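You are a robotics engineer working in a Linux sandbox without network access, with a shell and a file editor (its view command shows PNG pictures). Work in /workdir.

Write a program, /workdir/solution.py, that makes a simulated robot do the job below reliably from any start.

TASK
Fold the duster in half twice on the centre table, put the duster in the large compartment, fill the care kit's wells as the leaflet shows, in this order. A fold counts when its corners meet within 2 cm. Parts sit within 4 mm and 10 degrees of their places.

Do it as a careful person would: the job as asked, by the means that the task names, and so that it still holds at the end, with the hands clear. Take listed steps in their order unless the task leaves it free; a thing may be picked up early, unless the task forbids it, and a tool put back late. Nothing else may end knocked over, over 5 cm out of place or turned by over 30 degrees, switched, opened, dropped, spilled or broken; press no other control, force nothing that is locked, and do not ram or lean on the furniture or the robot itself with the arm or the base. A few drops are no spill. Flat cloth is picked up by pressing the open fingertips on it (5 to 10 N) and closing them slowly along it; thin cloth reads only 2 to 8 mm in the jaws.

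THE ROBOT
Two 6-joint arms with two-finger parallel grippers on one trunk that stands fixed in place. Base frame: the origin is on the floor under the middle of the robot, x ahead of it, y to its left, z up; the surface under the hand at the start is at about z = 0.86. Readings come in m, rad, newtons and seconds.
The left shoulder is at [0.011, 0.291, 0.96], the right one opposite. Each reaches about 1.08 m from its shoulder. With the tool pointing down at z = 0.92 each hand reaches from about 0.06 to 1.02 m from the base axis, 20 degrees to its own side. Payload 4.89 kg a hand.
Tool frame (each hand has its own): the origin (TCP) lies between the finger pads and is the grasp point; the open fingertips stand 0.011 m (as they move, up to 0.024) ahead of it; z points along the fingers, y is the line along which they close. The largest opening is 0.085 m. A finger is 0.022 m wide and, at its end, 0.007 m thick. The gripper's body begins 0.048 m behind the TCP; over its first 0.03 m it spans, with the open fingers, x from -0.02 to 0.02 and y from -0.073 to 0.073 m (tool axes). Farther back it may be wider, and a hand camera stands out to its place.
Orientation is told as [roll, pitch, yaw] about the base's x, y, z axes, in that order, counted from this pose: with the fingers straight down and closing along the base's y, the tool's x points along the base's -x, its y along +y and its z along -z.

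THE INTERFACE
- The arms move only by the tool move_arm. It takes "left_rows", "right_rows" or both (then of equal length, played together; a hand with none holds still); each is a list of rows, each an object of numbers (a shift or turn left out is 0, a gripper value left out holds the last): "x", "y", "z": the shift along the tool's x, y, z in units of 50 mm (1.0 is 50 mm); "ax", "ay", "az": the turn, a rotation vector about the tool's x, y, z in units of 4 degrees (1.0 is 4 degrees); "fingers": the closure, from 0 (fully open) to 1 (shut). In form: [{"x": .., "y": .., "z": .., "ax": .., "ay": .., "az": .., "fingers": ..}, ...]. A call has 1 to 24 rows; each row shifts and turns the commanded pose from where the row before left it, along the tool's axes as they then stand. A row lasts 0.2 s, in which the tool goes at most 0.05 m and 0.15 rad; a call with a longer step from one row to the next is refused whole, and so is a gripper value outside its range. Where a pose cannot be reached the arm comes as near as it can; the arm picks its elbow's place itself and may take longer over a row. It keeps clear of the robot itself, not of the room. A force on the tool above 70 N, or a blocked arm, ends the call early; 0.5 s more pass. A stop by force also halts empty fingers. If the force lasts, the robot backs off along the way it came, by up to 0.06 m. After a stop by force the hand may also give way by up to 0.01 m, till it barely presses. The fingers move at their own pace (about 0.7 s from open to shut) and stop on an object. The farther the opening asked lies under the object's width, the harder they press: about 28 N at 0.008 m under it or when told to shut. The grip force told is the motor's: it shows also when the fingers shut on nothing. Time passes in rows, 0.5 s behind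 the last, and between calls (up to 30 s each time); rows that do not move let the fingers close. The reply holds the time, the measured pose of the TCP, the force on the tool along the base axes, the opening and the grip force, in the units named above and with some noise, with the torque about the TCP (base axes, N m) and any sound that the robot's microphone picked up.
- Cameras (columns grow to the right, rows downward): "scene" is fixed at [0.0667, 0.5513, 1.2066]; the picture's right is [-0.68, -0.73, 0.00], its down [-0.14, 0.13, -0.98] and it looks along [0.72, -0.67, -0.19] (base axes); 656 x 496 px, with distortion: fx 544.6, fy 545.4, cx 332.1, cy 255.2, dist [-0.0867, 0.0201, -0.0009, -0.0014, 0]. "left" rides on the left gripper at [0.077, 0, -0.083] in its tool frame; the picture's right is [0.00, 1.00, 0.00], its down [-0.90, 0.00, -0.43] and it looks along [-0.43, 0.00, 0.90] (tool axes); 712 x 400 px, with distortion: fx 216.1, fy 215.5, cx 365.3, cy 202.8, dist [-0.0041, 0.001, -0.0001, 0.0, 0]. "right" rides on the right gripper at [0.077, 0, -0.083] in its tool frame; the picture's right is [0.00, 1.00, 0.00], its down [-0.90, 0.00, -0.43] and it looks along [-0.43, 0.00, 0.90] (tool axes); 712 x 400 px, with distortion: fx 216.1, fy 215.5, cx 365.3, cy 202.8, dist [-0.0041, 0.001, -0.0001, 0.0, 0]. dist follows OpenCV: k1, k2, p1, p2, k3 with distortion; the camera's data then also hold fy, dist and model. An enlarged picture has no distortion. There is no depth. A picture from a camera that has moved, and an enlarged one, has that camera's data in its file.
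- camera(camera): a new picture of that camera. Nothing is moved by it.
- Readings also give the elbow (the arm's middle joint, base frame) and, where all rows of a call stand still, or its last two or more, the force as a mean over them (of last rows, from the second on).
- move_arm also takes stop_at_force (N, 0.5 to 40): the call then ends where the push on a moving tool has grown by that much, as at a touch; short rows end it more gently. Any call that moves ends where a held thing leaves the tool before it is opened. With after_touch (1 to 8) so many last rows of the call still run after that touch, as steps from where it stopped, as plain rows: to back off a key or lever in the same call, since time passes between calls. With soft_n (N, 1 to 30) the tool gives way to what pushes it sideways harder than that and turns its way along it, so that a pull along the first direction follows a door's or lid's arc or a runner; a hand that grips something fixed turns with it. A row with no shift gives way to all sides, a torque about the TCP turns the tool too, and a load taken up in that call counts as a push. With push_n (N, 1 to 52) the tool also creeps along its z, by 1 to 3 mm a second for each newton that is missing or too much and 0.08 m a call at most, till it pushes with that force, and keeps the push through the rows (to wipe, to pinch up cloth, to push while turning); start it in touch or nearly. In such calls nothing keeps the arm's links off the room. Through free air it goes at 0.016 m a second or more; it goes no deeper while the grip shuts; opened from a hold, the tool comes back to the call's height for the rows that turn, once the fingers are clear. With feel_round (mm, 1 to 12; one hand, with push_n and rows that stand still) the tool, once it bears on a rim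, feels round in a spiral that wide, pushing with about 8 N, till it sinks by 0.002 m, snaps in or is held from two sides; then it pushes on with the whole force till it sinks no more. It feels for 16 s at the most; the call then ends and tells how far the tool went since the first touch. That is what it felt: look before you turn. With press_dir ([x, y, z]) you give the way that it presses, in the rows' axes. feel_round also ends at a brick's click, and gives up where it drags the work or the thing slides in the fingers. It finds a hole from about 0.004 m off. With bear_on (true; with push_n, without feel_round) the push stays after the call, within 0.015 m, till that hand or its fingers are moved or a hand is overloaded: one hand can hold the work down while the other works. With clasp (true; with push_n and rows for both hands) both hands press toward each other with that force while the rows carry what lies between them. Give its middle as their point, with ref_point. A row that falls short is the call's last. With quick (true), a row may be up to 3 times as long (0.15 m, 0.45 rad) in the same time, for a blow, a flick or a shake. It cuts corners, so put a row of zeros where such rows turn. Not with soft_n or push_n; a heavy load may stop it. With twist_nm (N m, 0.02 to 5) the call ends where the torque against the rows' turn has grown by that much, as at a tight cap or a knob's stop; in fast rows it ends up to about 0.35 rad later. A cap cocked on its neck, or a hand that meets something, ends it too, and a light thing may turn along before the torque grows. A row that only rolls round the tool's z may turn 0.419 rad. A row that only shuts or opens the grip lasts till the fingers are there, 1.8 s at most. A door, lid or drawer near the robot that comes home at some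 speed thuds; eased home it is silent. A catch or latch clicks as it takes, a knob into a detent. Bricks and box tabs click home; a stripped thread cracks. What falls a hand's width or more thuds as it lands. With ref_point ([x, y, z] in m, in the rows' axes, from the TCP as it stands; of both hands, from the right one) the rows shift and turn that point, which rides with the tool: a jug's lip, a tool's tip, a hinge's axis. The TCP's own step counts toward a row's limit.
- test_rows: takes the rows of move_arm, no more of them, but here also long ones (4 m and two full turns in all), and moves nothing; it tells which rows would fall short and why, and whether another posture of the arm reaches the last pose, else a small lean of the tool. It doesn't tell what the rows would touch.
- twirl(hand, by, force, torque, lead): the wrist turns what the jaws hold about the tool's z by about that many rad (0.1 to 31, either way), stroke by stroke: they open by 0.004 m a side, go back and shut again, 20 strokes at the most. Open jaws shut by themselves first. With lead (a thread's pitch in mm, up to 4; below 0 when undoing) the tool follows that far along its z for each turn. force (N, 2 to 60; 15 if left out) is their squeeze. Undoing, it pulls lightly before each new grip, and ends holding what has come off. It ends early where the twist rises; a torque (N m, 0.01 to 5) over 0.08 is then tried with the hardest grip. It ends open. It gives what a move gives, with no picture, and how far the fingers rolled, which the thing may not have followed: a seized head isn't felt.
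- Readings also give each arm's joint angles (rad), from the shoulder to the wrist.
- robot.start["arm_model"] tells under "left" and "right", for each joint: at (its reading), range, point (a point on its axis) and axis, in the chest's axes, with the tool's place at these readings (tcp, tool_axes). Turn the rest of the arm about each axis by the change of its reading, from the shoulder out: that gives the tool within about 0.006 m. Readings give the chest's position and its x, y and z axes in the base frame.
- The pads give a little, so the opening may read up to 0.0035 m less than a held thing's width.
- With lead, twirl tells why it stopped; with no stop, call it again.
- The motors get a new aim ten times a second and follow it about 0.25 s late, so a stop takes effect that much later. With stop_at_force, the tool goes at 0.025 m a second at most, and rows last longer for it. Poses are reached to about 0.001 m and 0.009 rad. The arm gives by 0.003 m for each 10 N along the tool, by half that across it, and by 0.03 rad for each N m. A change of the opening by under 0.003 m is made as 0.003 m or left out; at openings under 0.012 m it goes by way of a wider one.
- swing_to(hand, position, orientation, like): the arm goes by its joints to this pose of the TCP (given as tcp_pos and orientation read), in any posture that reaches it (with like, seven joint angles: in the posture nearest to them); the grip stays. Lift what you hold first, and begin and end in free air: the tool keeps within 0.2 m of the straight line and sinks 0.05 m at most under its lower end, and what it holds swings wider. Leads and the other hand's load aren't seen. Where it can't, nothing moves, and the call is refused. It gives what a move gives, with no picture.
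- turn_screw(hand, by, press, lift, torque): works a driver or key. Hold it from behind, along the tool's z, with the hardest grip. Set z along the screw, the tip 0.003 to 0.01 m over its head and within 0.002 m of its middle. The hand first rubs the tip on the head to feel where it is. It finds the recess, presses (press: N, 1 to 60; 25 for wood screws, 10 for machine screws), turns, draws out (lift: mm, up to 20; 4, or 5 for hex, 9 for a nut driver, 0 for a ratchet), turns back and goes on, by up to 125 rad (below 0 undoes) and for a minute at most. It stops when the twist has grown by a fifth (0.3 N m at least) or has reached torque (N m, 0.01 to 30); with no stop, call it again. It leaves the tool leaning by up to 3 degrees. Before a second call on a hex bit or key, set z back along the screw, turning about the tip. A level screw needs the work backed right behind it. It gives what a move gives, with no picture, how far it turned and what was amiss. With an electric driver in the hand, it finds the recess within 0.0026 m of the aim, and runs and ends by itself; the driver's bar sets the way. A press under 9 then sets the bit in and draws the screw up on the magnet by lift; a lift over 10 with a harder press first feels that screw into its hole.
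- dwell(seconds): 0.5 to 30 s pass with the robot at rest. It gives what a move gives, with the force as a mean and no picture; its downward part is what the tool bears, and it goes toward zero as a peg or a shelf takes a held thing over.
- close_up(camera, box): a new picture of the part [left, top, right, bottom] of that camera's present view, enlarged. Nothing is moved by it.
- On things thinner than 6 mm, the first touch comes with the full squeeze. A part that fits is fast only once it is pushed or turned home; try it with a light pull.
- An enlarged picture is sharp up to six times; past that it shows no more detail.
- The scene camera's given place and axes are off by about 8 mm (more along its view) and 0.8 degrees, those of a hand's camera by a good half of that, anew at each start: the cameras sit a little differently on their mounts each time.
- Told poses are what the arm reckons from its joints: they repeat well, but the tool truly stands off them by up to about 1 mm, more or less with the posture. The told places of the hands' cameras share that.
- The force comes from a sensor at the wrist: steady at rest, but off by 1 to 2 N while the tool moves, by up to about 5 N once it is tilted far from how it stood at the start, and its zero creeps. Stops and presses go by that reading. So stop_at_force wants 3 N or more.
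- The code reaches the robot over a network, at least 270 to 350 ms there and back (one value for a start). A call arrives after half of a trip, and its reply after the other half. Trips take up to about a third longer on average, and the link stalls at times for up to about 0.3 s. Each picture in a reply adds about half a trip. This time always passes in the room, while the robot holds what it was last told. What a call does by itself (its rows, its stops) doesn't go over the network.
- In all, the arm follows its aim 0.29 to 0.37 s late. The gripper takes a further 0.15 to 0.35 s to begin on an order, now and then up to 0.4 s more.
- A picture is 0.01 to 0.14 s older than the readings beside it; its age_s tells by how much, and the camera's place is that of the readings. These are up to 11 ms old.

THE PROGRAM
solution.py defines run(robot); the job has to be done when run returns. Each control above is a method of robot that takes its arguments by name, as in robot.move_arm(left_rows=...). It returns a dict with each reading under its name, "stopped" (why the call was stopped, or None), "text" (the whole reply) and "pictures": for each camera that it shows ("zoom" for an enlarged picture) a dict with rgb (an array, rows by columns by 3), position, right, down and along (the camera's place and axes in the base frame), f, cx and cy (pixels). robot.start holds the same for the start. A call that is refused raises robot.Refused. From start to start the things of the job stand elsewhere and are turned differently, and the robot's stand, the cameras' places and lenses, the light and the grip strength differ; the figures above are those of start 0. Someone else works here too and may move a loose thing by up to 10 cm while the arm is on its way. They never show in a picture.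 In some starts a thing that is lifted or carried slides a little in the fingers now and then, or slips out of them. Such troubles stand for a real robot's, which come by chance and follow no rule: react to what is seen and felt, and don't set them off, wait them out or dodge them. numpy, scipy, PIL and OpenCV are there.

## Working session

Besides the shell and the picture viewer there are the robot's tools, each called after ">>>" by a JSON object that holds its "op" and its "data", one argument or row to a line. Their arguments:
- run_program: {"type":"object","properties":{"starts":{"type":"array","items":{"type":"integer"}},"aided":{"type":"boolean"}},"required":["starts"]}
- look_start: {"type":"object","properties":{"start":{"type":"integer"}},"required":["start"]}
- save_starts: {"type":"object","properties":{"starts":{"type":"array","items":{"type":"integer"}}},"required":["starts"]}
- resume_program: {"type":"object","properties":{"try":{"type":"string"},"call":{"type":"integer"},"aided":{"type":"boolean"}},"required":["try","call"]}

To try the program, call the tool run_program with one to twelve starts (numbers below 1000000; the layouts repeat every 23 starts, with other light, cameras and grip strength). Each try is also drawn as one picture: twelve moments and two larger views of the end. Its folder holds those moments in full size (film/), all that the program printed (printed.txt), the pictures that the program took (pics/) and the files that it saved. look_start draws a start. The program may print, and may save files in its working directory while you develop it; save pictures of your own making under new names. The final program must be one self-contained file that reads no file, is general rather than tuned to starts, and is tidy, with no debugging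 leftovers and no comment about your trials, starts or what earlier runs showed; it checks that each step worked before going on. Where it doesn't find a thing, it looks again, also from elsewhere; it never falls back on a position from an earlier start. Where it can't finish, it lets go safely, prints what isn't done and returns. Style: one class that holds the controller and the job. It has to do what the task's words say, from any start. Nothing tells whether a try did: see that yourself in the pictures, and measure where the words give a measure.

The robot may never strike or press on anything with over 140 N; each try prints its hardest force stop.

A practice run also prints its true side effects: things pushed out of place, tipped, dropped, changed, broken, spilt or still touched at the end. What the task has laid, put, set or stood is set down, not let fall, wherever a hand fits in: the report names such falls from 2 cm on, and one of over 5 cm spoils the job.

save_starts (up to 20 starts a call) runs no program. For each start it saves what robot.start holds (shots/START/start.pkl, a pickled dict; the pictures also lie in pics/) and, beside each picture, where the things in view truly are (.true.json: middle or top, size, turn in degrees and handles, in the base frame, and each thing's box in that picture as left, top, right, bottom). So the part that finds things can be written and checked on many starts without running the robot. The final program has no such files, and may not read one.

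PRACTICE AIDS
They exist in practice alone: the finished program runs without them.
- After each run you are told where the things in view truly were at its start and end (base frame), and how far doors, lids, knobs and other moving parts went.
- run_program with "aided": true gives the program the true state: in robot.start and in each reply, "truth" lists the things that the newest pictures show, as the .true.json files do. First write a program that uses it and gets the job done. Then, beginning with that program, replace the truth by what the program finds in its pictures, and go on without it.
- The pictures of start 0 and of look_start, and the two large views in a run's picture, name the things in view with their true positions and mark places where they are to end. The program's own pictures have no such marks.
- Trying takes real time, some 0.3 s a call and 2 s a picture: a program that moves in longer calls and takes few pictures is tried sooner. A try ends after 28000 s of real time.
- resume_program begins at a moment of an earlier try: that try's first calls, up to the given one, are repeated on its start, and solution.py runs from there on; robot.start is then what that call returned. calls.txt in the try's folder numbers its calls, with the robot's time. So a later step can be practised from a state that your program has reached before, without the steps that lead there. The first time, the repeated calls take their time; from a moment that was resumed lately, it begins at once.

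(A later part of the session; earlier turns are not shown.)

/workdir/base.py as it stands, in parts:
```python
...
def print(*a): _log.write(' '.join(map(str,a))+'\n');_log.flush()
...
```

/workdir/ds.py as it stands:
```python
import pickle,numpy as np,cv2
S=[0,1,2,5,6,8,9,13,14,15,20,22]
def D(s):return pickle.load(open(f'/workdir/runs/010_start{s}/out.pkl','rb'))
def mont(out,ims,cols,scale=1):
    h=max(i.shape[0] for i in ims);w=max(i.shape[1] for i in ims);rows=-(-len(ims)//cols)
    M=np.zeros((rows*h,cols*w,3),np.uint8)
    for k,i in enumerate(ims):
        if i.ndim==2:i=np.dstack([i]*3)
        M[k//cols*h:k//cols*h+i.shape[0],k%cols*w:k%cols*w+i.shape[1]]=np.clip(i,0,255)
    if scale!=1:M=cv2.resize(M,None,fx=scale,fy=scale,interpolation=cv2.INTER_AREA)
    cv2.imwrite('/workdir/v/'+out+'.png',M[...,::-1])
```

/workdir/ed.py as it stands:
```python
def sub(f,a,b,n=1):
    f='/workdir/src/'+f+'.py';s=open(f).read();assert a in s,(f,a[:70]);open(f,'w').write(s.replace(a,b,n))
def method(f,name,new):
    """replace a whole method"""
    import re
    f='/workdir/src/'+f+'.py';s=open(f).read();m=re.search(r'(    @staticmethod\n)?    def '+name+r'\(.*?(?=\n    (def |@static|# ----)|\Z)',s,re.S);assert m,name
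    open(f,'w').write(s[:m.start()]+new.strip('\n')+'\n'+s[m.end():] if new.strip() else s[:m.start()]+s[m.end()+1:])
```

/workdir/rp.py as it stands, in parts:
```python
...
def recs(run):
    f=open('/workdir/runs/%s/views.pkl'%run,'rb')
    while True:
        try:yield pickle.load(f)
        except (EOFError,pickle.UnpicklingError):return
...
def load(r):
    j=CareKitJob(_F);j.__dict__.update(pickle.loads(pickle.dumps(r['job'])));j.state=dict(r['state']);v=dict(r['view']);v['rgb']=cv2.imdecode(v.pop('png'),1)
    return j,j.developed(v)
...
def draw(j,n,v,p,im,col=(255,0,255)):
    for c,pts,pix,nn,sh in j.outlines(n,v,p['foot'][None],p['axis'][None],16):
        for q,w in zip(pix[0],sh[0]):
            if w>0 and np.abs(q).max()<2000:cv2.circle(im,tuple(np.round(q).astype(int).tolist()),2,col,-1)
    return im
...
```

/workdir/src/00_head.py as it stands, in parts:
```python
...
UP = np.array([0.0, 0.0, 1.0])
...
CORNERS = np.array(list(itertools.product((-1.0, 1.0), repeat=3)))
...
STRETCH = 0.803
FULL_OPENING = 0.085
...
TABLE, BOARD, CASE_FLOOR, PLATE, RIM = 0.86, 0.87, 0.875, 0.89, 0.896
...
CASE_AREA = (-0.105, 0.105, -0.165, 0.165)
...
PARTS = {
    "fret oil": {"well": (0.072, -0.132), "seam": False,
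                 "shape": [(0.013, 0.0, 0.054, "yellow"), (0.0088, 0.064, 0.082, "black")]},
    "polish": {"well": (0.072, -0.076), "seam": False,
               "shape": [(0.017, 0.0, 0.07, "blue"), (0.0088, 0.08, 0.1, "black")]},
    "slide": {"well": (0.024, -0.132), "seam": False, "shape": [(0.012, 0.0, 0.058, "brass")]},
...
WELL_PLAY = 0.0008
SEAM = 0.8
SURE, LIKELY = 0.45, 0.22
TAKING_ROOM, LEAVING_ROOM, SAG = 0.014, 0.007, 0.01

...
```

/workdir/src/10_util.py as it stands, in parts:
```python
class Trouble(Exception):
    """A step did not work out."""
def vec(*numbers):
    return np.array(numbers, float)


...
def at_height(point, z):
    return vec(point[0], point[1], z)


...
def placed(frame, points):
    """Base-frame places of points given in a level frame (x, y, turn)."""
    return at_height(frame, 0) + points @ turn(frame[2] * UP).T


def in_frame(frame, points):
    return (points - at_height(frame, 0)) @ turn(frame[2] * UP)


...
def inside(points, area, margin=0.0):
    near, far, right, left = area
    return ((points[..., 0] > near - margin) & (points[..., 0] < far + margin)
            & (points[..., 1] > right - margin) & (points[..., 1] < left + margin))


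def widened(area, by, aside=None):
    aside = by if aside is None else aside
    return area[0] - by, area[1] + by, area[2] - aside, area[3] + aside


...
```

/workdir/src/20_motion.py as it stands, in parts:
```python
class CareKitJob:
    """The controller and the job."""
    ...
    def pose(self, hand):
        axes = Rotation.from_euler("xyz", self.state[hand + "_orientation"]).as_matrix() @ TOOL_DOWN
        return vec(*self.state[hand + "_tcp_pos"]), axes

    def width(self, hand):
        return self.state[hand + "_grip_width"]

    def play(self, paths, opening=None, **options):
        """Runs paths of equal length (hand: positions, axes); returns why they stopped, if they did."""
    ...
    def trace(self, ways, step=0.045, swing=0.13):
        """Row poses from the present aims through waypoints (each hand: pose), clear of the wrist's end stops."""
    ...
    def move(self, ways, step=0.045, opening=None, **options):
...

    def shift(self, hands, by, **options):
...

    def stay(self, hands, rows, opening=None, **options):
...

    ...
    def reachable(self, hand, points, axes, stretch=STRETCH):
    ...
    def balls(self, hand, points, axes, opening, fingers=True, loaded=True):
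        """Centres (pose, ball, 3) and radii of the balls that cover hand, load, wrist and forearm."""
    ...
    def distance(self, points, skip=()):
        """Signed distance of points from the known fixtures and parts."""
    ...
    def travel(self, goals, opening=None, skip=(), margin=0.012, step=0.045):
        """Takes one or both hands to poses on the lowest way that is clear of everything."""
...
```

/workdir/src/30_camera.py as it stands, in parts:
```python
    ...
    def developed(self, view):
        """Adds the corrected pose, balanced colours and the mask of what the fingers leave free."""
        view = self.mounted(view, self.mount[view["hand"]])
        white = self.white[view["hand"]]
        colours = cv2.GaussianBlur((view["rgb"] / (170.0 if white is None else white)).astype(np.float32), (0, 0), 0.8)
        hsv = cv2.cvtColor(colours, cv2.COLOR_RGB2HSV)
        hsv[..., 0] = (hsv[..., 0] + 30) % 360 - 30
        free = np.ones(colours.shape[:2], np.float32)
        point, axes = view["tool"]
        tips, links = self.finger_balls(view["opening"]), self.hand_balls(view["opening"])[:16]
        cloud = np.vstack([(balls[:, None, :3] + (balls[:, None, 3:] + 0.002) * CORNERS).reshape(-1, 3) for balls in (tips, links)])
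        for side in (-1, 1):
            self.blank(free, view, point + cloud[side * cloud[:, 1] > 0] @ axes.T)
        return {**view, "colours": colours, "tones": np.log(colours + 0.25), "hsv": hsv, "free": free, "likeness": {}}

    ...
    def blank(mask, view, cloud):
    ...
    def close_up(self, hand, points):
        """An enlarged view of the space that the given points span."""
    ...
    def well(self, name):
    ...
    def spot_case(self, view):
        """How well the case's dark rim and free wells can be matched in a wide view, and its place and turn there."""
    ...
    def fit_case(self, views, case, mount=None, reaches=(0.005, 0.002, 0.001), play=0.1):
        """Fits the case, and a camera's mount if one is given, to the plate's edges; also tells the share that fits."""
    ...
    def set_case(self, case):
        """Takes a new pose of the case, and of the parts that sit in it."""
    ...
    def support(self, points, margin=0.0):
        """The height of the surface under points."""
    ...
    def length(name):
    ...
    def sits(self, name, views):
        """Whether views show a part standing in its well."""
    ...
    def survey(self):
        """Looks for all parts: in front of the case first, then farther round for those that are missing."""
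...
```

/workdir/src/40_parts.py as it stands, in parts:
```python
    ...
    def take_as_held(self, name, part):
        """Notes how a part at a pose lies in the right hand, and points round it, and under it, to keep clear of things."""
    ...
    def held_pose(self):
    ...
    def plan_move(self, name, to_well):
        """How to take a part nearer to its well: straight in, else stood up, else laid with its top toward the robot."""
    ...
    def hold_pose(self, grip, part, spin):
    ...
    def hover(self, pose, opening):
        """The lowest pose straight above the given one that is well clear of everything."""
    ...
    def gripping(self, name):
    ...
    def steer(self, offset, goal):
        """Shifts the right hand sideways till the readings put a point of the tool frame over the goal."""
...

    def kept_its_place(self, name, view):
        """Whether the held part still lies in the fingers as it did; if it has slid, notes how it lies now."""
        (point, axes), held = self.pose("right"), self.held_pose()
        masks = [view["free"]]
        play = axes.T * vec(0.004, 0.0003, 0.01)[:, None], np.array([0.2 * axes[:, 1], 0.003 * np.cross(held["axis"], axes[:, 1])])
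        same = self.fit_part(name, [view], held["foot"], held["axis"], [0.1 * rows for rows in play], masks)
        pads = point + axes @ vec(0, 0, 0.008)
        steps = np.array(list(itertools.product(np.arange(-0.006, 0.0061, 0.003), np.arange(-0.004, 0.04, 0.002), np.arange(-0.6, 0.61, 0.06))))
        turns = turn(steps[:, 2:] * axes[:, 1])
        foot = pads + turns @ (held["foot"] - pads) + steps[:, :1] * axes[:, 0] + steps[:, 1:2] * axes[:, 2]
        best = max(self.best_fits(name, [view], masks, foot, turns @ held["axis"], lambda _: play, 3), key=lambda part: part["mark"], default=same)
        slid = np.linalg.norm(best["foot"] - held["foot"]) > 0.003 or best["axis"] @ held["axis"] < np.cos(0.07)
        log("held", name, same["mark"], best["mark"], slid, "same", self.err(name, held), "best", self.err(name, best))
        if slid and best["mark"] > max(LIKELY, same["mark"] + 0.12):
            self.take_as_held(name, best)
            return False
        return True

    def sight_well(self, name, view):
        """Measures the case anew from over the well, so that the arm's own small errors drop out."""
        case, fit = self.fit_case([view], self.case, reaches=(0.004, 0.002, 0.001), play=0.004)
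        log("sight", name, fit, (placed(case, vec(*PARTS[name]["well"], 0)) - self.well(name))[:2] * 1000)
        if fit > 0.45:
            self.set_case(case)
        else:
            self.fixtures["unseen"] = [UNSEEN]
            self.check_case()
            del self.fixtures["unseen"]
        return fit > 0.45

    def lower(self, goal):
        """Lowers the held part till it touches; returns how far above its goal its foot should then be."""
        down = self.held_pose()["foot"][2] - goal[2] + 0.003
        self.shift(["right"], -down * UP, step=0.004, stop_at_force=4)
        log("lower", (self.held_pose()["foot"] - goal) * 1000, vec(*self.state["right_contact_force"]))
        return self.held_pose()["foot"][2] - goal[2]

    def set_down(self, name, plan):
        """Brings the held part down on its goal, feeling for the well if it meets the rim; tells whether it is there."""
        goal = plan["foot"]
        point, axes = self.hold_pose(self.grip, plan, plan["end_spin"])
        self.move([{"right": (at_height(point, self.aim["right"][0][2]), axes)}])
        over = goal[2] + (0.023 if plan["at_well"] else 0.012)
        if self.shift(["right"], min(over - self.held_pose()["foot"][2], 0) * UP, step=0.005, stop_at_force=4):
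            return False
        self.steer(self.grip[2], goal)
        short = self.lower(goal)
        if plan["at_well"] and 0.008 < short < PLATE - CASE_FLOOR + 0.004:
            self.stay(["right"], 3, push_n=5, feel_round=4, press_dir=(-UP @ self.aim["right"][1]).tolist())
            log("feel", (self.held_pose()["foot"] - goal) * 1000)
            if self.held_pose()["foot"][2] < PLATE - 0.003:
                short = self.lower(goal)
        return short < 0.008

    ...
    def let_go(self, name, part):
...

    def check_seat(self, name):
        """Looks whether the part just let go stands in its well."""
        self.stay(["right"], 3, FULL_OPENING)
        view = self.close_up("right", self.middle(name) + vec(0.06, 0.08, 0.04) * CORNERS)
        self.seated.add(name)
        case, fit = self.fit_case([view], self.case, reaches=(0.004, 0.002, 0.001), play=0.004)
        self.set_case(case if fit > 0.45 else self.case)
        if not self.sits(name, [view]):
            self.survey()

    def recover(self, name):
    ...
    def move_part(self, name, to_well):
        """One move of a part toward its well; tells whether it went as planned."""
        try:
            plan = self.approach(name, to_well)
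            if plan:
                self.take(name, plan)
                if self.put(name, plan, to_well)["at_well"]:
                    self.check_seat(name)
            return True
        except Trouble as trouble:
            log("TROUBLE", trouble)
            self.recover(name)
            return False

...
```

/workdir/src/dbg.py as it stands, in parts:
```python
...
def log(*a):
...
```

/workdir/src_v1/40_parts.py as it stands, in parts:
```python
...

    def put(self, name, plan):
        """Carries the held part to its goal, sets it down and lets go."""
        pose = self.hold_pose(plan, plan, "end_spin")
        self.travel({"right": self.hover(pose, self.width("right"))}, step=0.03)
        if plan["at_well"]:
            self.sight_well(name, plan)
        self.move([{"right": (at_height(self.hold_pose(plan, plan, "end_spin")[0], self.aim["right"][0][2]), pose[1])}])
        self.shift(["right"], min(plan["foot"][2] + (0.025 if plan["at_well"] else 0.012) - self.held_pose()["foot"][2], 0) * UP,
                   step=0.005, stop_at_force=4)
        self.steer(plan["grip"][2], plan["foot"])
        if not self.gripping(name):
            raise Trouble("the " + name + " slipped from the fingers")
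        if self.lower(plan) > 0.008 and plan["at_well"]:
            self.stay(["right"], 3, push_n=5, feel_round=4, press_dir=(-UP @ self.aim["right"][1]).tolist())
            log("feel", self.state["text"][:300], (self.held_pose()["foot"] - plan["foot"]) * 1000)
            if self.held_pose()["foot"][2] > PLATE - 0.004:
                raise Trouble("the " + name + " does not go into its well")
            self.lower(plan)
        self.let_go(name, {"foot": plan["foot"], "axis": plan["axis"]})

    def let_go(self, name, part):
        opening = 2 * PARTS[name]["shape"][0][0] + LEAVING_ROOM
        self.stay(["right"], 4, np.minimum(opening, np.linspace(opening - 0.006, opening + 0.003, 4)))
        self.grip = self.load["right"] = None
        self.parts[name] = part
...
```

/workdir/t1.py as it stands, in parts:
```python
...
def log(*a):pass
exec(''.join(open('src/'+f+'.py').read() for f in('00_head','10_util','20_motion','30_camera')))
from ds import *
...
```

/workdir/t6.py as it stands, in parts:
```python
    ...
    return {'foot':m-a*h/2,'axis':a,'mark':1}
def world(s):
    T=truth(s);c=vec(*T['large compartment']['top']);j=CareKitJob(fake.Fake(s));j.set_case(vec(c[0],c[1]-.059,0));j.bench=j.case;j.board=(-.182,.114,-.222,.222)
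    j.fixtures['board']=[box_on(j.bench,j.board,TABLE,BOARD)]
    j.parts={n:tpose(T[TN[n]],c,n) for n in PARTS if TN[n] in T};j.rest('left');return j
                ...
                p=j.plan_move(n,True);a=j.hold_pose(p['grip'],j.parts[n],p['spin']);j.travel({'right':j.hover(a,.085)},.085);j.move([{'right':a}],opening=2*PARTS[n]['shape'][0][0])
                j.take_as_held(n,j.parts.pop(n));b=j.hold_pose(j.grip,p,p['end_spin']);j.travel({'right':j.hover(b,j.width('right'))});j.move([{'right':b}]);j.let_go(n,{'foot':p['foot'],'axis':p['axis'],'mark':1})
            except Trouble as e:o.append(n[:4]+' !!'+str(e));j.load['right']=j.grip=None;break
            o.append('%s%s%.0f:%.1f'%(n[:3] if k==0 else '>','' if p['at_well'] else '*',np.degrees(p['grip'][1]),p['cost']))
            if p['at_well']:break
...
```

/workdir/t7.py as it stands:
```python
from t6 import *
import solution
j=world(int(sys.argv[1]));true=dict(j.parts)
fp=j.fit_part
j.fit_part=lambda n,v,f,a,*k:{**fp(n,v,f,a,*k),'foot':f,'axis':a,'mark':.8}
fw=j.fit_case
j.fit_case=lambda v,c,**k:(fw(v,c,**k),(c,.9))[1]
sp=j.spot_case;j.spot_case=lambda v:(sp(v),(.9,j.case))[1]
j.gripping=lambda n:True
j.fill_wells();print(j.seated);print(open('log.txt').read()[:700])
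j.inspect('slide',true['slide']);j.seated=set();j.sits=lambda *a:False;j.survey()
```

```bash
cd /workdir; python3 - <<'E'
from ed import *
P='40_parts'
sub('00_head','0.014, 0.007, 0.01','0.014, 0.007, 0.005')
sub('30_camera','''        cloud = np.vstack([(balls[:, None, :3] + (balls[:, None, 3:] + 0.002) * CORNERS).reshape(-1, 3) for balls in (tips, links)])
        for side in (-1, 1):
            self.blank(free, view, point + cloud[side * cloud[:, 1] > 0] @ axes.T)
''','''        for balls, side in itertools.product((tips, links), (-1, 1)):
            cloud = (balls[:, None, :3] + (balls[:, None, 3:] + 0.0015) * CORNERS)[side * balls[:, 1] > 0].reshape(-1, 3)
            self.blank(free, view, point + cloud @ axes.T)
''')
method(P,'kept_its_place','''
    def skimming(self, ways):
        """Row poses through waypoints, each as low as is clear of things, and how far the held part is over the ground."""
        points, axes = self.trace([{"right": pose} for pose in ways], CARRY_STEP, 0.09)["right"]
        points, axes = np.vstack([self.aim["right"][0], points]), np.concatenate([[self.aim["right"][1]], axes])
        points[:, 2] = 0
        centres, radii = self.balls("right", points, axes, self.width("right"))
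        rungs = np.arange(1.09, 0.875, -0.005)
        free = np.array([(self.distance(centres + rung * UP) - radii).min(-1) > 0.007 for rung in rungs])
        lowest = rungs[np.maximum(np.argmin(free, 0) - 1, 0)]
        rows = np.arange(len(points))
        points[:, 2] = np.max(lowest - 0.01 * np.maximum(np.abs(rows[:, None] - rows) - 1, 0), 1)
        bottom = points[:, 2] + (axes[:, 2] @ self.load["right"][:, :3].T).min(1)
        return points, axes, bottom - self.support(points)

    def carry(self, name, goal):
        """Takes the held part to a pose gently and low, and as far as can be over the case, whose walls would stop a roll."""
        middle = self.grip[2] + self.grip[3] * self.length(name) / 2
        near, far, right, left = widened(CASE_AREA, -0.045)

        def over_case(pose, aside):
            local = np.clip(in_frame(self.case, pose[0] + pose[1] @ middle) + vec(0, aside, 0), (near, right, 0), (far, left, 2))
            return placed(self.case, local) - pose[1] @ middle, pose[1]

        best = np.inf, None
        for ways in [[over_case(self.aim["right"], aside), over_case(goal, 0), goal] for aside in (0, -0.07, 0.07)] + [[goal]]:
            points, axes, fall = self.skimming(ways)
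            exposed = ~inside(in_frame(self.case, points + axes @ middle), CASE_AREA, -0.015)
            turning = np.linalg.norm(np.gradient(axes @ self.grip[3], axis=0), axis=1) > 0.02
            risk = np.sum((fall + 0.02) * (1 + exposed * (2 + 3 * turning)))
            if risk < best[0] and self.reachable("right", points, axes, STRETCH + 0.008).all():
                best = risk, (points, axes)
        if best[1] is None:
            return self.travel({"right": goal}, step=CARRY_STEP)
        stop = (self.move([{"right": (best[1][0][0], best[1][1][0])}], CARRY_STEP) or self.play({"right": best[1]})
                or self.move([{"right": goal}], CARRY_STEP))
        if stop:
            raise Trouble("the arm was stopped: " + stop)
''')
method(P,'sight_well','''
    def track_case(self, view):
        """Measures the case anew from close by, so that the arm's own small errors drop out; tells whether it could."""
        case, fit = self.fit_case([view], self.case, reaches=(0.004, 0.002, 0.001), play=0.004)
        log("sight", fit, (placed(case, vec(0, -0.1, 0)) - placed(self.case, vec(0, -0.1, 0)))[:2] * 1000)
        if fit > 0.45:
            self.set_case(case)
        return fit > 0.45
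''')
method(P,'lower','''
    def lower(self, goal):
        """Lowers the held part till it touches; returns how far above its goal its foot should then be."""
        down = self.held_pose()["foot"][2] - goal[2] + 0.008
        self.shift(["right"], -down * UP, step=0.004, stop_at_force=4)
        log("lower", (self.held_pose()["foot"] - goal) * 1000, vec(*self.state["right_contact_force"]))
        return self.held_pose()["foot"][2] - goal[2]
''')
method(P,'set_down','''
    def set_down(self, plan):
        """Brings the held part down on its goal, feeling for the well if it meets the rim; returns how far it stays short."""
        goal = plan["foot"]
        point, axes = self.hold_pose(self.grip, plan, plan["end_spin"])
        self.move([{"right": (at_height(point, self.aim["right"][0][2]), axes)}], CARRY_STEP)
        over = goal[2] + (0.023 if plan["at_well"] else 0.01)
        if self.shift(["right"], min(over - self.held_pose()["foot"][2], 0) * UP, step=0.005, stop_at_force=4):
            return self.held_pose()["foot"][2] - goal[2]
        self.steer(self.grip[2], goal)
        short = self.lower(goal)
        if plan["at_well"] and 0.008 < short < PLATE - CASE_FLOOR + 0.006:
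            self.stay(["right"], 3, push_n=5, feel_round=4, press_dir=(-UP @ self.aim["right"][1]).tolist())
            log("feel", (self.held_pose()["foot"] - goal) * 1000)
            if self.held_pose()["foot"][2] < goal[2] + short - 0.0015:
                short = self.lower(goal)
        return short
''')
method(P,'put','''
    def put(self, name, plan):
        """Carries the held part to its goal. One that has slid in the fingers is stood on a free spot, to be taken anew."""
        sighted = True
        for _ in range(3):
            self.carry(name, self.hover(self.hold_pose(self.grip, plan, plan["end_spin"]), self.width("right")))
            if self.gripping(name) and plan["at_well"]:
                sighted = self.track_case(self.close_up("right", plan["foot"] + vec(-0.01, 0, 0.015) + vec(0.06, 0.08, 0) * CORNERS))
                plan["foot"] = self.well(name)
                log("inhand", name, self.err(name, self.held_pose()))
            short = self.set_down(plan) if self.gripping(name) and (sighted or not plan["at_well"]) else np.inf
            if not self.gripping(name):
                break
            if short < (0.008 if plan["at_well"] else 0.04):
                self.let_go(name, {"foot": plan["foot"], "axis": plan["axis"], "mark": float(sighted)})
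                return plan["at_well"]
            if short < np.inf:
                held = self.held_pose()
                self.take_as_held(name, {**held, "foot": at_height(held["foot"], min(held["foot"][2], PLATE))})
                self.shift(["right"], 0.02 * UP, step=0.01)
            log("REGRIP", name, short)
            plan = self.plan_move(name, False)
        raise Trouble("the " + name + " could not be put down")
''')
method(P,'check_seat','''
    def check_seat(self, name):
        """Looks whether the part just let go stands in its well."""
        self.stay(["right"], 3, FULL_OPENING)
        view = self.close_up("right", self.middle(name) + vec(0.06, 0.08, 0.04) * CORNERS)
        self.seated.add(name)
        self.track_case(view)
        if not self.sits(name, [view]):
            self.survey()
''')
sub(P,'if self.put(name, plan, to_well)["at_well"]:','if self.put(name, plan):')
sub('00_head','SEAM = 0.8','CARRY_STEP = 0.016\nSEAM = 0.8')
s=open('t6.py').read()
s=s.replace("j.travel({'right':j.hover(b,j.width('right'))})","j.carry(n,j.hover(b,j.width('right')))")
s=s.replace("def world(s):","""_sk=CareKitJob.skimming;_pl=CareKitJob.play;F={};last=[0]
def sk(s,w):
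    r=_sk(s,w);F[id(r[0])]=(r,len(w));return r
def pl(s,p,*a,**k):
    if id(p.get('right',[0])[0]) in F:r,n=F[id(p['right'][0])];last[0]='(%d,%dr,%.0f)'%(n,len(r[2]),r[2].max()*1000)
    return _pl(s,p,*a,**k)
CareKitJob.skimming=sk;CareKitJob.play=pl
def world(s):""").replace("o.append('%s%s%.0f:%.1f'%(","o.append('%s%s%.0f%s'%(").replace("p['cost']))","last[0]));last[0]='T'")
open('t6.py','w').write(s)
E
./mk.sh src/00_head.py src/10_util.py src/20_motion.py src/30_camera.py src/40_parts.py src/dbg.py e8.py; (python3 t7.py 0 > tmp/o1 2>&1 & python3 t6.py 0 1 2 7 9 14 16 19 22 > tmp/o2 2>&1; wait); tail -3 tmp/o1 | cut -c1-200; cat tmp/o2 | cut -c1-260
```

```text
   0 sits polish 1 0.8 0.839 [0.0, 0.0, 0.0] 1.0
   0 approach slide False 0.817 lean 0.908 True 0.8 0.0 err [0.0, 0.0, 0.0] tilt 90/90
   0 lower [0.0, 0.0, -8.0] [0.0, 0.0, 0.0]
0 5s fre0(1,18r,37) pol0(3,26r,37) sli*52(3,38r,38) >0(1,14r,34) bru0(3,19r,36) lub*45(1,19r,24) >0(1,12r,33) pin0(3,17r,34) wax0(1,10r,34) pic0(1,8r,36)
1 8s fre*90(3,43r,38) >*52(3,47r,37) >10(1,13r,37) pol10(3,24r,37) sli0(1,17r,34) bru0(3,18r,36) lub*45(1,20r,22) >0(3,17r,33) pin0(1,9r,34) wax*45(3,44r,36) >0(1,11r,34) pic0(3,21r,42)
2 7s fre0(3,30r,46) pol0(1,17r,37) sli*45(3,43r,35) >0(1,14r,34) bru0(1,16r,36) lub0(3,25r,33) pin0(1,10r,34) wax*45(3,42r,36) >0(1,9r,34) pic*45(3,42r,52) >0(1,14r,51)
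7 4s fre10(1,20r,37) pol10(1,23r,37) sli0(1,13r,34) bru0(1,18r,36) lub0(3,13r,33) pin0(3,22r,34) wax*45(1,19r,23) >0(1,9r,34) pic0(1,9r,36)
9 6s fre0(1,18r,36) pol*45(3,41r,64) >0(3,18r,37) sli0(1,23r,34) bru0(3,22r,36) lub*45(1,19r,23) >0(3,19r,33) pin0(3,13r,34) wax*45(3,42r,36) >0(1,11r,34) pic0(3,20r,37)
14 7s fre*105(3,43r,54) >*45(1,20r,13) >0(1,15r,36) pol0(1,23r,37) sli0(1,16r,34) bru0(1,17r,36) lub0(3,22r,33) pin0(1,10r,34) wax0(3,20r,49) pic*45(1,19r,18) >0(1,10r,51)
16 4s fre0(1,17r,36) pol0(3,23r,37) sli0(1,19r,34) bru0(1,16r,36) lub0(1,14r,33) pin0(3,24r,34) wax0(1,8r,34) pic0(3,21r,37)
19 5s fre10(3,27r,37) pol10(1,23r,37) sli0(1,13r,34) bru0(1,20r,36) lub0(3,16r,33) pin0(1,11r,34) wax*45(3,45r,36) >0(1,12r,34) pic0(1,11r,51)
22 6s fre0(3,27r,36) pol0(3,26r,37) sli0(1,16r,34) bru*52(3,40r,35) >0(3,17r,36) lub*45(1,19r,24) >0(3,20r,33) pin0(3,14r,34) wax0(1,7r,34) pic0(3,21r,42)
```

>>> {"op": "run_program", "data": {
  "starts": [1,2,14,22,6,16],
  "aided": true
}}

```text
start 1: the program ran to its end; ended at 922 s after 466 calls; force stops 0; side effects: none; picture: runs/014_start1/film.png
truly, at the start (base frame, m): duster middle [0.804, 0.313, 0.881], its own corners [[0.822, 0.203, 0.861], [0.844, 0.301, 0.861], [0.805, 0.427, 0.861], [0.772, 0.229, 0.878]], 21% lying open; centre table top [1.115, 0.15, 0.86], turned 90.0 degrees; large compartment top [0.879, -0.111, 0.875], turned -90.0 degrees; polish bottle middle [0.716, -0.038, 0.92], turned -173.0 degrees; fret oil bottle middle [0.788, 0.099, 0.873], turned 1.0 degrees; dusting brush middle [0.712, -0.09, 0.906], turned -180.0 degrees; guitar slide middle [0.707, -0.165, 0.899], turned 19.0 degrees; bridge pin tube middle [0.739, -0.255, 0.895], turned -163.0 degrees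; lube stick middle [0.662, -0.124, 0.869], turned 92.0 degrees; pick tin middle [0.681, -0.344, 0.882], turned 60.0 degrees; wax pot middle [0.749, -0.421, 0.875], turned -177.0 degrees; packing work board middle [0.845, -0.17, 0.865], turned -90.0 degrees
truly, at the end (base frame, m): duster middle [0.804, 0.313, 0.881], its own corners [[0.822, 0.203, 0.861], [0.844, 0.301, 0.861], [0.805, 0.427, 0.861], [0.772, 0.229, 0.878]], 21% lying open; centre table top [1.115, 0.15, 0.86], turned 90.0 degrees; large compartment top [0.879, -0.111, 0.875], turned -90.0 degrees; polish bottle middle [0.95, -0.245, 0.925], turned 127.0 degrees; fret oil bottle middle [0.95, -0.302, 0.916], turned 65.0 degrees; dusting brush middle [0.902, -0.247, 0.911], turned 171.0 degrees; guitar slide middle [0.904, -0.302, 0.904], turned 8.0 degrees; bridge pin tube middle [0.855, -0.246, 0.9], turned -163.0 degrees; lube stick middle [0.854, -0.302, 0.898], turned 126.0 degrees; pick tin middle [0.806, -0.247, 0.892], turned 96.0 degrees; wax pot middle [0.807, -0.301, 0.893], turned -11.0 degrees; care kit case middle [0.879, -0.17, 0.883], turned -90.0 degrees; packing work board middle [0.845, -0.17, 0.865], turned -90.0 degrees

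start 2: the program ran to its end; ended at 901 s after 488 calls; force stops 0; side effects: none; picture: runs/014_start2/film.png
truly, at the start (base frame, m): duster middle [0.811, 0.141, 0.88], its own corners [[0.809, 0.025, 0.861], [0.847, 0.121, 0.861], [0.81, 0.247, 0.861], [0.766, 0.063, 0.869]], 20% lying open; centre table top [1.065, 0.05, 0.86], turned 90.0 degrees; large compartment top [0.829, -0.211, 0.875], turned -90.0 degrees; polish bottle middle [0.667, -0.4, 0.92], turned 157.0 degrees; fret oil bottle middle [0.634, -0.15, 0.901], turned -122.0 degrees; dusting brush middle [0.683, -0.189, 0.906], turned -90.0 degrees; guitar slide middle [0.673, -0.008, 0.872], turned 0.0 degrees; bridge pin tube middle [0.697, -0.265, 0.895], turned 178.0 degrees; lube stick middle [0.658, -0.247, 0.893], turned 98.0 degrees; pick tin middle [0.738, -0.531, 0.878], turned -173.0 degrees; wax pot middle [0.671, -0.528, 0.875], turned 4.0 degrees; packing work board middle [0.795, -0.27, 0.865], turned -90.0 degrees
truly, at the end (base frame, m): duster middle [0.811, 0.141, 0.88], its own corners [[0.809, 0.025, 0.861], [0.847, 0.121, 0.861], [0.81, 0.247, 0.861], [0.766, 0.063, 0.869]], 20% lying open; centre table top [1.065, 0.05, 0.86], turned 90.0 degrees; large compartment top [0.829, -0.211, 0.875], turned -90.0 degrees; polish bottle middle [0.9, -0.345, 0.925], turned 138.0 degrees; fret oil bottle middle [0.901, -0.401, 0.916], turned 69.0 degrees; dusting brush middle [0.853, -0.344, 0.911], turned -100.0 degrees; guitar slide middle [0.853, -0.401, 0.904], turned -145.0 degrees; bridge pin tube middle [0.804, -0.345, 0.9], turned 178.0 degrees; lube stick middle [0.805, -0.403, 0.898], turned 89.0 degrees; pick tin middle [0.758, -0.345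, 0.892], turned -49.0 degrees; wax pot middle [0.757, -0.401, 0.893], turned 79.0 degrees; packing work board middle [0.795, -0.27, 0.865], turned -90.0 degrees
truly, parts that move: guitar high e string slides from 0 (shut) to 4 (open) mm: -0 at the start, -0 to -0 on the way, -0 at the end

start 14: the program ran to its end; ended at 901 s after 465 calls; force stops 0; side effects: none; picture: runs/014_start14/film.png
truly, at the start (base frame, m): duster middle [0.717, 0.29, 0.882], its own corners [[0.744, 0.181, 0.861], [0.764, 0.294, 0.861], [0.689, 0.392, 0.861], [0.705, 0.203, 0.866]], 19% lying open; centre table top [1.065, 0.2, 0.86], turned 90.0 degrees; large compartment top [0.829, -0.061, 0.875], turned -90.0 degrees; polish bottle middle [0.683, 0.076, 0.92], turned -90.0 degrees; fret oil bottle middle [0.76, 0.144, 0.873], turned 5.0 degrees; dusting brush middle [0.653, -0.046, 0.906], turned 82.0 degrees; guitar slide middle [0.683, -0.093, 0.899], turned -90.0 degrees; bridge pin tube middle [0.683, -0.146, 0.895], turned -90.0 degrees; lube stick middle [0.664, 0.007, 0.893], turned 167.0 degrees; pick tin middle [0.61, -0.298, 0.878], turned 87.0 degrees; wax pot middle [0.777, -0.316, 0.888], turned -88.0 degrees; packing work board middle [0.795, -0.12, 0.865], turned -90.0 degrees; care kit case middle [0.829, -0.12, 0.883], turned -90.0 degrees
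truly, at the end (base frame, m): duster middle [0.717, 0.29, 0.882], its own corners [[0.744, 0.181, 0.861], [0.764, 0.294, 0.861], [0.689, 0.392, 0.861], [0.705, 0.203, 0.866]], 19% lying open; centre table top [1.065, 0.2, 0.86], turned 90.0 degrees; large compartment top [0.829, -0.061, 0.875], turned -90.0 degrees; polish bottle middle [0.901, -0.197, 0.925], turned -80.0 degrees; fret oil bottle middle [0.901, -0.252, 0.916], turned -174.0 degrees; dusting brush middle [0.854, -0.196, 0.911], turned 62.0 degrees; guitar slide middle [0.852, -0.253, 0.904], turned -70.0 degrees; bridge pin tube middle [0.805, -0.196, 0.9], turned -100.0 degrees; lube stick middle [0.805, -0.253, 0.898], turned 147.0 degrees; pick tin middle [0.756, -0.197, 0.892], turned 150.0 degrees; wax pot middle [0.757, -0.252, 0.893], turned -31.0 degrees; care kit case middle [0.829, -0.12, 0.883], turned -90.0 degrees; packing work board middle [0.795, -0.12, 0.865], turned -90.0 degrees
truly, parts that move: guitar high e string slides from 0 (shut) to 4 (open) mm: -0 at the start, -0 to -0 on the way, -0 at the end

start 22: the program ran to its end; ended at 766 s after 417 calls; force stops 0; side effects: none; picture: runs/014_start22/film.png
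truly, at the start (base frame, m): duster middle [0.689, 0.229, 0.882], its own corners [[0.721, 0.125, 0.861], [0.739, 0.201, 0.861], [0.677, 0.34, 0.861], [0.655, 0.15, 0.861]], 19% lying open; centre table top [1.015, 0.15, 0.86], turned 90.0 degrees; large compartment top [0.779, -0.111, 0.875], turned -90.0 degrees; polish bottle middle [0.606, 0.039, 0.92], turned 9.0 degrees; fret oil bottle middle [0.616, -0.032, 0.911], turned 80.0 degrees; dusting brush middle [0.633, 0.093, 0.871], turned 0.0 degrees; guitar slide middle [0.584, -0.276, 0.889], turned 45.0 degrees; bridge pin tube middle [0.599, -0.231, 0.895], turned 122.0 degrees; lube stick middle [0.574, -0.079, 0.869], turned -90.0 degrees; pick tin middle [0.58, -0.356, 0.882], turned -134.0 degrees; wax pot middle [0.706, -0.372, 0.888], turned 166.0 degrees; care kit case middle [0.779, -0.17, 0.883], turned -90.0 degrees; packing work board middle [0.745, -0.17, 0.865], turned -90.0 degrees
truly, at the end (base frame, m): duster middle [0.689, 0.229, 0.882], its own corners [[0.721, 0.125, 0.861], [0.739, 0.201, 0.861], [0.677, 0.34, 0.861], [0.655, 0.15, 0.861]], 19% lying open; centre table top [1.015, 0.15, 0.86], turned 90.0 degrees; large compartment top [0.777, -0.11, 0.875], turned -90.0 degrees; polish bottle middle [0.848, -0.246, 0.925], turned 19.0 degrees; fret oil bottle middle [0.849, -0.302, 0.916], turned 40.0 degrees; dusting brush middle [0.76, -0.195, 0.886], turned -99.0 degrees; guitar slide middle [0.802, -0.303, 0.904], turned 15.0 degrees; bridge pin tube middle [0.752, -0.246, 0.9], turned 122.0 degrees; lube stick middle [0.752, -0.302, 0.898], turned -33.0 degrees; pick tin middle [0.706, -0.244, 0.892], turned -96.0 degrees; wax pot middle [0.704, -0.302, 0.893], turned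 166.0 degrees

start 6: the program ran to its end; ended at 901 s after 434 calls; force stops 0; side effects: none; picture: runs/014_start6/film.png
truly, at the start (base frame, m): duster middle [0.714, 0.224, 0.882], its own corners [[0.764, 0.128, 0.861], [0.762, 0.239, 0.861], [0.674, 0.313, 0.861], [0.706, 0.146, 0.862]], 21% lying open; centre table top [1.015, 0.1, 0.86], turned 90.0 degrees; large compartment top [0.779, -0.161, 0.875], turned -90.0 degrees; polish bottle middle [0.668, 0.07, 0.877], turned 0.0 degrees; fret oil bottle middle [0.731, -0.022, 0.911], turned 151.0 degrees; dusting brush middle [0.63, -0.081, 0.906], turned -19.0 degrees; guitar slide middle [0.697, -0.431, 0.899], turned 61.0 degrees; bridge pin tube middle [0.563, -0.162, 0.871], turned -96.0 degrees; lube stick middle [0.588, -0.114, 0.883], turned 127.0 degrees; pick tin middle [0.564, -0.355, 0.878], turned -91.0 degrees; wax pot middle [0.554, -0.23, 0.875], turned 96.0 degrees; packing work board middle [0.745, -0.22, 0.865], turned -90.0 degrees; care kit case middle [0.779, -0.22, 0.883], turned -90.0 degrees
truly, at the end (base frame, m): duster middle [0.714, 0.224, 0.882], its own corners [[0.764, 0.128, 0.861], [0.762, 0.239, 0.861], [0.674, 0.313, 0.861], [0.706, 0.146, 0.862]], 21% lying open; centre table top [1.015, 0.1, 0.86], turned 90.0 degrees; large compartment top [0.779, -0.161, 0.875], turned -90.0 degrees; polish bottle middle [0.85, -0.297, 0.925], turned -176.0 degrees; fret oil bottle middle [0.851, -0.352, 0.916], turned 131.0 degrees; dusting brush middle [0.803, -0.297, 0.911], turned -39.0 degrees; guitar slide middle [0.803, -0.353, 0.904], turned 71.0 degrees; bridge pin tube middle [0.755, -0.297, 0.9], turned -56.0 degrees; lube stick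 middle [0.756, -0.352, 0.898], turned 118.0 degrees; pick tin middle [0.707, -0.297, 0.892], turned -131.0 degrees; wax pot middle [0.706, -0.353, 0.893], turned 79.0 degrees; care kit case middle [0.779, -0.22, 0.883], turned -90.0 degrees; packing work board middle [0.745, -0.22, 0.865], turned -90.0 degrees
truly, parts that move: guitar high e string slides from 0 (shut) to 4 (open) mm: -0 at the start, -0 to -0 on the way, -0 at the end

start 16: the program ran to its end; ended at 700 s after 370 calls; force stops 0; side effects: none; picture: runs/014_start16/film.png
truly, at the start (base frame, m): duster middle [0.778, 0.281, 0.881], its own corners [[0.826, 0.176, 0.861], [0.818, 0.289, 0.861], [0.737, 0.382, 0.861], [0.752, 0.192, 0.861]], 20% lying open; centre table top [1.065, 0.2, 0.86], turned 90.0 degrees; large compartment top [0.829, -0.061, 0.875], turned -90.0 degrees; polish bottle middle [0.751, 0.087, 0.92], turned -71.0 degrees; fret oil bottle middle [0.649, -0.26, 0.911], turned -75.0 degrees; dusting brush middle [0.655, -0.318, 0.906], turned 55.0 degrees; guitar slide middle [0.655, -0.048, 0.899], turned -151.0 degrees; bridge pin tube middle [0.635, 0.049, 0.885], turned 69.0 degrees; lube stick middle [0.636, -0.154, 0.883], turned -159.0 degrees; pick tin middle [0.633, -0.204, 0.882], turned 81.0 degrees; wax pot middle [0.738, -0.336, 0.888], turned 171.0 degrees; packing work board middle [0.795, -0.12, 0.865], turned -90.0 degrees; care kit case middle [0.829, -0.12, 0.883], turned -90.0 degrees
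truly, at the end (base frame, m): duster middle [0.778, 0.281, 0.881], its own corners [[0.826, 0.176, 0.861], [0.818, 0.289, 0.861], [0.737, 0.382, 0.861], [0.752, 0.192, 0.861]], 20% lying open; centre table top [1.065, 0.2, 0.86], turned 90.0 degrees; large compartment top [0.829, -0.062, 0.875], turned -90.0 degrees; polish bottle middle [0.9, -0.197, 0.925], turned -61.0 degrees; fret oil bottle middle [0.901, -0.253, 0.916], turned -45.0 degrees; dusting brush middle [0.854, -0.197, 0.911], turned 56.0 degrees; guitar slide middle [0.854, -0.252, 0.904], turned -165.0 degrees; bridge pin tube middle [0.805, -0.197, 0.9], turned 49.0 degrees; lube stick middle [0.804, -0.252, 0.898], turned 151.0 degrees; pick tin middle [0.756, -0.197, 0.892], turned 118.0 degrees; wax pot middle [0.756, -0.252, 0.893], turned 171.0 degrees; care kit case middle [0.829, -0.121, 0.883], turned -90.0 degrees
truly, parts that move: guitar high e string slides from 0 (shut) to 4 (open) mm: -0 at the start, -0 to -0 on the way, -0 at the end
```

```bash
cd /workdir; for d in runs/014_*; do echo == $d; grep -E 'TROUBLE|REGRIP|moved|feel|done|Error|inspected' $d/log.txt | cut -c1-130 | head -14; done
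```

```text
== runs/014_start1
 101 inspected pick tin 0.816 0.783 err [1.3, 0.1, -0.8] tilt 22/21
 566 feel [2.0, 2.5, 2.4]
 722 inspected pick tin 0.604 0.959 err [1.1, 0.6, -0.3] tilt 0/2
 740 inspected wax pot 0.674 0.906 err [1.0, -0.7, 0.6] tilt 0/2
 758 inspected pin tube 0.461 0.656 err [8.9, 0.1, 2.7] tilt 0/23
 776 inspected brush 0.375 0.352 err [4.9, 7.6, 9.5] tilt 0/27
 796 inspected slide 0.5 0.489 err [47.6, 0.2, 11.8] tilt 0/1
 814 inspected slide 0.353 0.499 err [47.2, 0.0, 13.5] tilt 0/2
 832 inspected lube stick 0.327 0.338 err [91.3, 64.8, 18.6] tilt 0/1
    if s.state['time_s']-s.robot.start['time_s']>LIMIT[0]:raise RuntimeError('time limit')
RuntimeError: time limit
== runs/014_start14
  65 inspected brush 0.525 0.57 err [1.3, -0.6, -5.0] tilt 0/1
  85 inspected brush 0.381 0.231 err [86.1, -128.0, -22.8] tilt 0/82
 638 inspected pick tin 0.565 0.97 err [0.7, -0.8, -0.2] tilt 0/2
 657 inspected pin tube 0.585 0.752 err [0.2, -6.9, 2.3] tilt 0/17
 675 inspected brush 0.341 0.413 err [-0.5, 0.3, 9.7] tilt 0/1
 695 inspected slide 0.465 0.507 err [48.7, 0.4, 11.9] tilt 0/2
 713 inspected slide 0.401 0.714 err [1.4, 6.8, 2.7] tilt 0/18
 732 inspected slide 0.348 0.493 err [49.3, 0.3, 12.1] tilt 0/3
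 750 inspected lube stick 0.34 0.331 err [91.3, 61.1, 3.7] tilt 0/41
 827 TROUBLE the fret oil was not found
    if s.state['time_s']-s.robot.start['time_s']>LIMIT[0]:raise RuntimeError('time limit')
RuntimeError: time limit
== runs/014_start16
 100 inspected pick tin 0.581 0.837 err [-0.4, -1.5, -0.4] tilt 24/21
 224 feel [-2.4, -1.1, 1.2]
 547 inspected pin tube 0.468 0.694 err [2.7, -5.6, 1.6] tilt 0/16
 565 inspected pick tin 0.57 0.944 err [0.6, -0.8, -0.1] tilt 0/1
 583 inspected lube stick 0.348 0.225 err [88.7, 52.9, 4.6] tilt 0/46
 600 inspected wax pot 0.4 0.433 err [68.5, 190.8, -5.9] tilt 0/84
 619 inspected wax pot 0.353 0.931 err [0.4, -1.2, 0.6] tilt 0/1
 636 inspected wax pot 0.343 0.383 err [68.8, 189.7, -6.0] tilt 0/89
 655 inspected brush 0.377 0.419 err [-0.3, -0.1, 11.1] tilt 0/2
 677 TROUBLE the care kit was not found
== runs/014_start2
  69 inspected pick tin 0.696 0.819 err [0.9, 0.1, -0.7] tilt 90/88
  90 TROUBLE the arm was stopped: stopped in row 21 (right hand): the held thing left the tool; the commanded pose is now the meas
 167 inspected fret oil 0.516 0.683 err [0.2, 0.9, 0.9] tilt 77/75
 187 inspected fret oil 0.381 0.564 err [0.3, -0.3, 2.8] tilt 77/72
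 211 TROUBLE the arm was stopped: stopped in row 19 (right hand): the held thing left the tool; the commanded pose is now the meas
 290 inspected fret oil 0.479 0.546 err [-0.0, 2.7, 2.9] tilt 90/84
 309 inspected fret oil 0.398 0.538 err [0.2, 1.9, 0.2] tilt 90/87
 328 inspected fret oil 0.346 0.532 err [0.0, 1.2, -0.3] tilt 90/88
 406 inspected fret oil 0.457 0.645 err [-0.0, 0.8, 0.5] tilt 90/87
 425 inspected fret oil 0.385 0.528 err [0.5, 3.4, 1.3] tilt 90/85
 444 inspected fret oil 0.351 0.586 err [-0.2, 0.8, 0.0] tilt 90/87
 710 feel [-0.6, -1.5, -0.3]
    if s.state['time_s']-s.robot.start['time_s']>LIMIT[0]:raise RuntimeError('time limit')
RuntimeError: time limit
== runs/014_start22
  68 inspected pick tin 0.808 0.799 err [0.3, -1.2, -1.2] tilt 21/20
  85 inspected brush 0.763 0.781 err [1.0, -1.3, -1.0] tilt 89/89
 105 inspected brush 0.647 0.751 err [0.9, -1.1, -1.9] tilt 89/88
 228 feel [-1.408, -0.47, 0.098]
 298 TROUBLE the arm was stopped: stopped in row 10 (right hand): the held thing left the tool; the commanded pose is now the meas
 351 inspected pick tin 0.834 0.795 err [0.4, -1.3, -1.3] tilt 21/20
 370 inspected brush 0.66 0.658 err [0.7, -1.7, -1.1] tilt 89/88
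 370 TROUBLE no way to move the brush
 424 inspected pick tin 0.813 0.78 err [0.3, -1.2, -1.3] tilt 21/20
 441 inspected brush 0.686 0.669 err [0.9, -1.7, -1.6] tilt 89/88
 441 TROUBLE no way to move the brush
 498 inspected pick tin 0.809 0.798 err [0.4, -1.5, -1.3] tilt 21/20
 516 inspected brush 0.682 0.683 err [1.0, -1.4, -1.8] tilt 89/87
 706 feel [-0.9, 2.3, -1.0]
== runs/014_start6
 724 inspected pick tin 0.456 0.473 err [-0.1, 5.8, 21.8] tilt 0/29
 743 inspected pin tube 0.539 0.698 err [5.8, -1.9, 1.2] tilt 0/15
 761 inspected brush 0.363 0.371 err [0.5, -7.0, 14.7] tilt 0/27
 781 inspected slide 0.559 0.874 err [0.1, -0.4, 0.6] tilt 0/0
 799 inspected slide 0.41 0.496 err [47.5, -0.3, 12.5] tilt 0/2
 817 inspected lube stick 0.327 0.321 err [88.2, 62.4, 8.7] tilt 0/39
    if s.state['time_s']-s.robot.start['time_s']>LIMIT[0]:raise RuntimeError('time limit')
RuntimeError: time limit
```

```bash
cd /workdir; grep -E 'sits .* 2 ' runs/014_start16/log.txt | head -8| cut -c1-100; cat > tmp/b.py <<'E'
from rp import *
ims=[]
for s in (16,1,14,6):
  R=list(recs('014_start%d'%s))
  i=[k for k,r in enumerate(R) if r['by'][1]=='look_for_case' and len(r['job']['seated'])==8][0]
  for r in R[i:i+3]:
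    j,v=load(r);im=v['rgb'].copy()
    if r['by'][1]=='look_for_case':
        fit,case=j.spot_case(v);print(s,fit,case-j.case,j.fit_case([v],case)[0]-j.case,j.fit_case([v],case)[1])
    else:print('   ',j.fit_case([v],j.case)[0]-j.case,j.fit_case([v],j.case)[1])
    for n in PARTS:draw(j,n,v,j.parts[n],im)
    ims.append(im)
mont('a',ims[:6],3,0.7)
E
PYTHONPATH=.:$PYTHONPATH python3 tmp/b.py
```

```text
 424 sits fret oil 2 0.329 1.8 [6.2, -1.7, 0.0] 1.0
 424 sits polish 2 0.412 1.9 [2.6, -1.3, 0.0] 0.999
 424 sits slide 2 0.347 1.301 [1.1, -4.5, 0.1] 0.996
 424 sits brush 2 0.368 2.6 [-11.0, 8.0, 1.5] 0.958
 424 sits lube stick 2 0.462 1.277 [1.2, 1.7, 0.1] 0.996
 424 sits pin tube 2 0.657 1.274 [2.2, 1.9, 0.1] 0.996
 424 sits wax pot 2 0.888 1.219 [6.1, -0.7, 0.0] 0.999
 424 sits pick tin 2 0.903 1.141 [5.1, -0.2, 0.0] 0.999
16 0.40465741021608376 [-0.0010492  -0.11714443 -0.02416866] [ 0.00557267 -0.11556903 -0.02715262] 0.4177215189873418
16 0.4605595314089943 [-0.0070492  -0.00114443 -0.02416866] [-6.29220004e-03 -7.90800351e-06  2.99044452e-04] 0.9696969696969697
    [-0.00123505 -0.00198076 -0.00317579] 0.8596491228070176
1 0.39834937164942014 [-0.00462979 -0.0027968   0.00795563] [-0.00678229  0.00077661  0.00294311] 0.9016393442622951
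1 0.40729476710110674 [-0.00462979 -0.0027968   0.00795563] [-6.05926421e-03  2.86038744e-05  3.22496390e-03] 0.9384615384615385
1 0.4603072290232972 [-0.00662979  0.0032032   0.00795563] [-0.01076943  0.00410578  0.02889848] 0.8269230769230769
14 0.42995434320891934 [-0.0033576  -0.11548959 -0.00383996] [ 0.00202016 -0.11465304 -0.02088805] 0.4533333333333333
14 0.5023888759927071 [-0.0033576  -0.00148959 -0.00383996] [-4.93541884e-03 -4.87295118e-05 -3.66393905e-03] 0.9090909090909091
    [-0.00191909  0.00020639 -0.00174373] 0.7719298245614035
6 0.4123695040741767 [-0.00579569 -0.00268734  0.00238498] [-0.00042864  0.00047224 -0.00188775] 0.765625
6 0.44957687905130184 [-0.00579569 -0.00268734  0.00238498] [-0.00616521  0.00073485  0.00168331] 0.765625
6 0.4880066818974353 [-0.00579569  0.00531266  0.00238498] [-0.00615708  0.00726104  0.00247227] 0.8653846153846154
```

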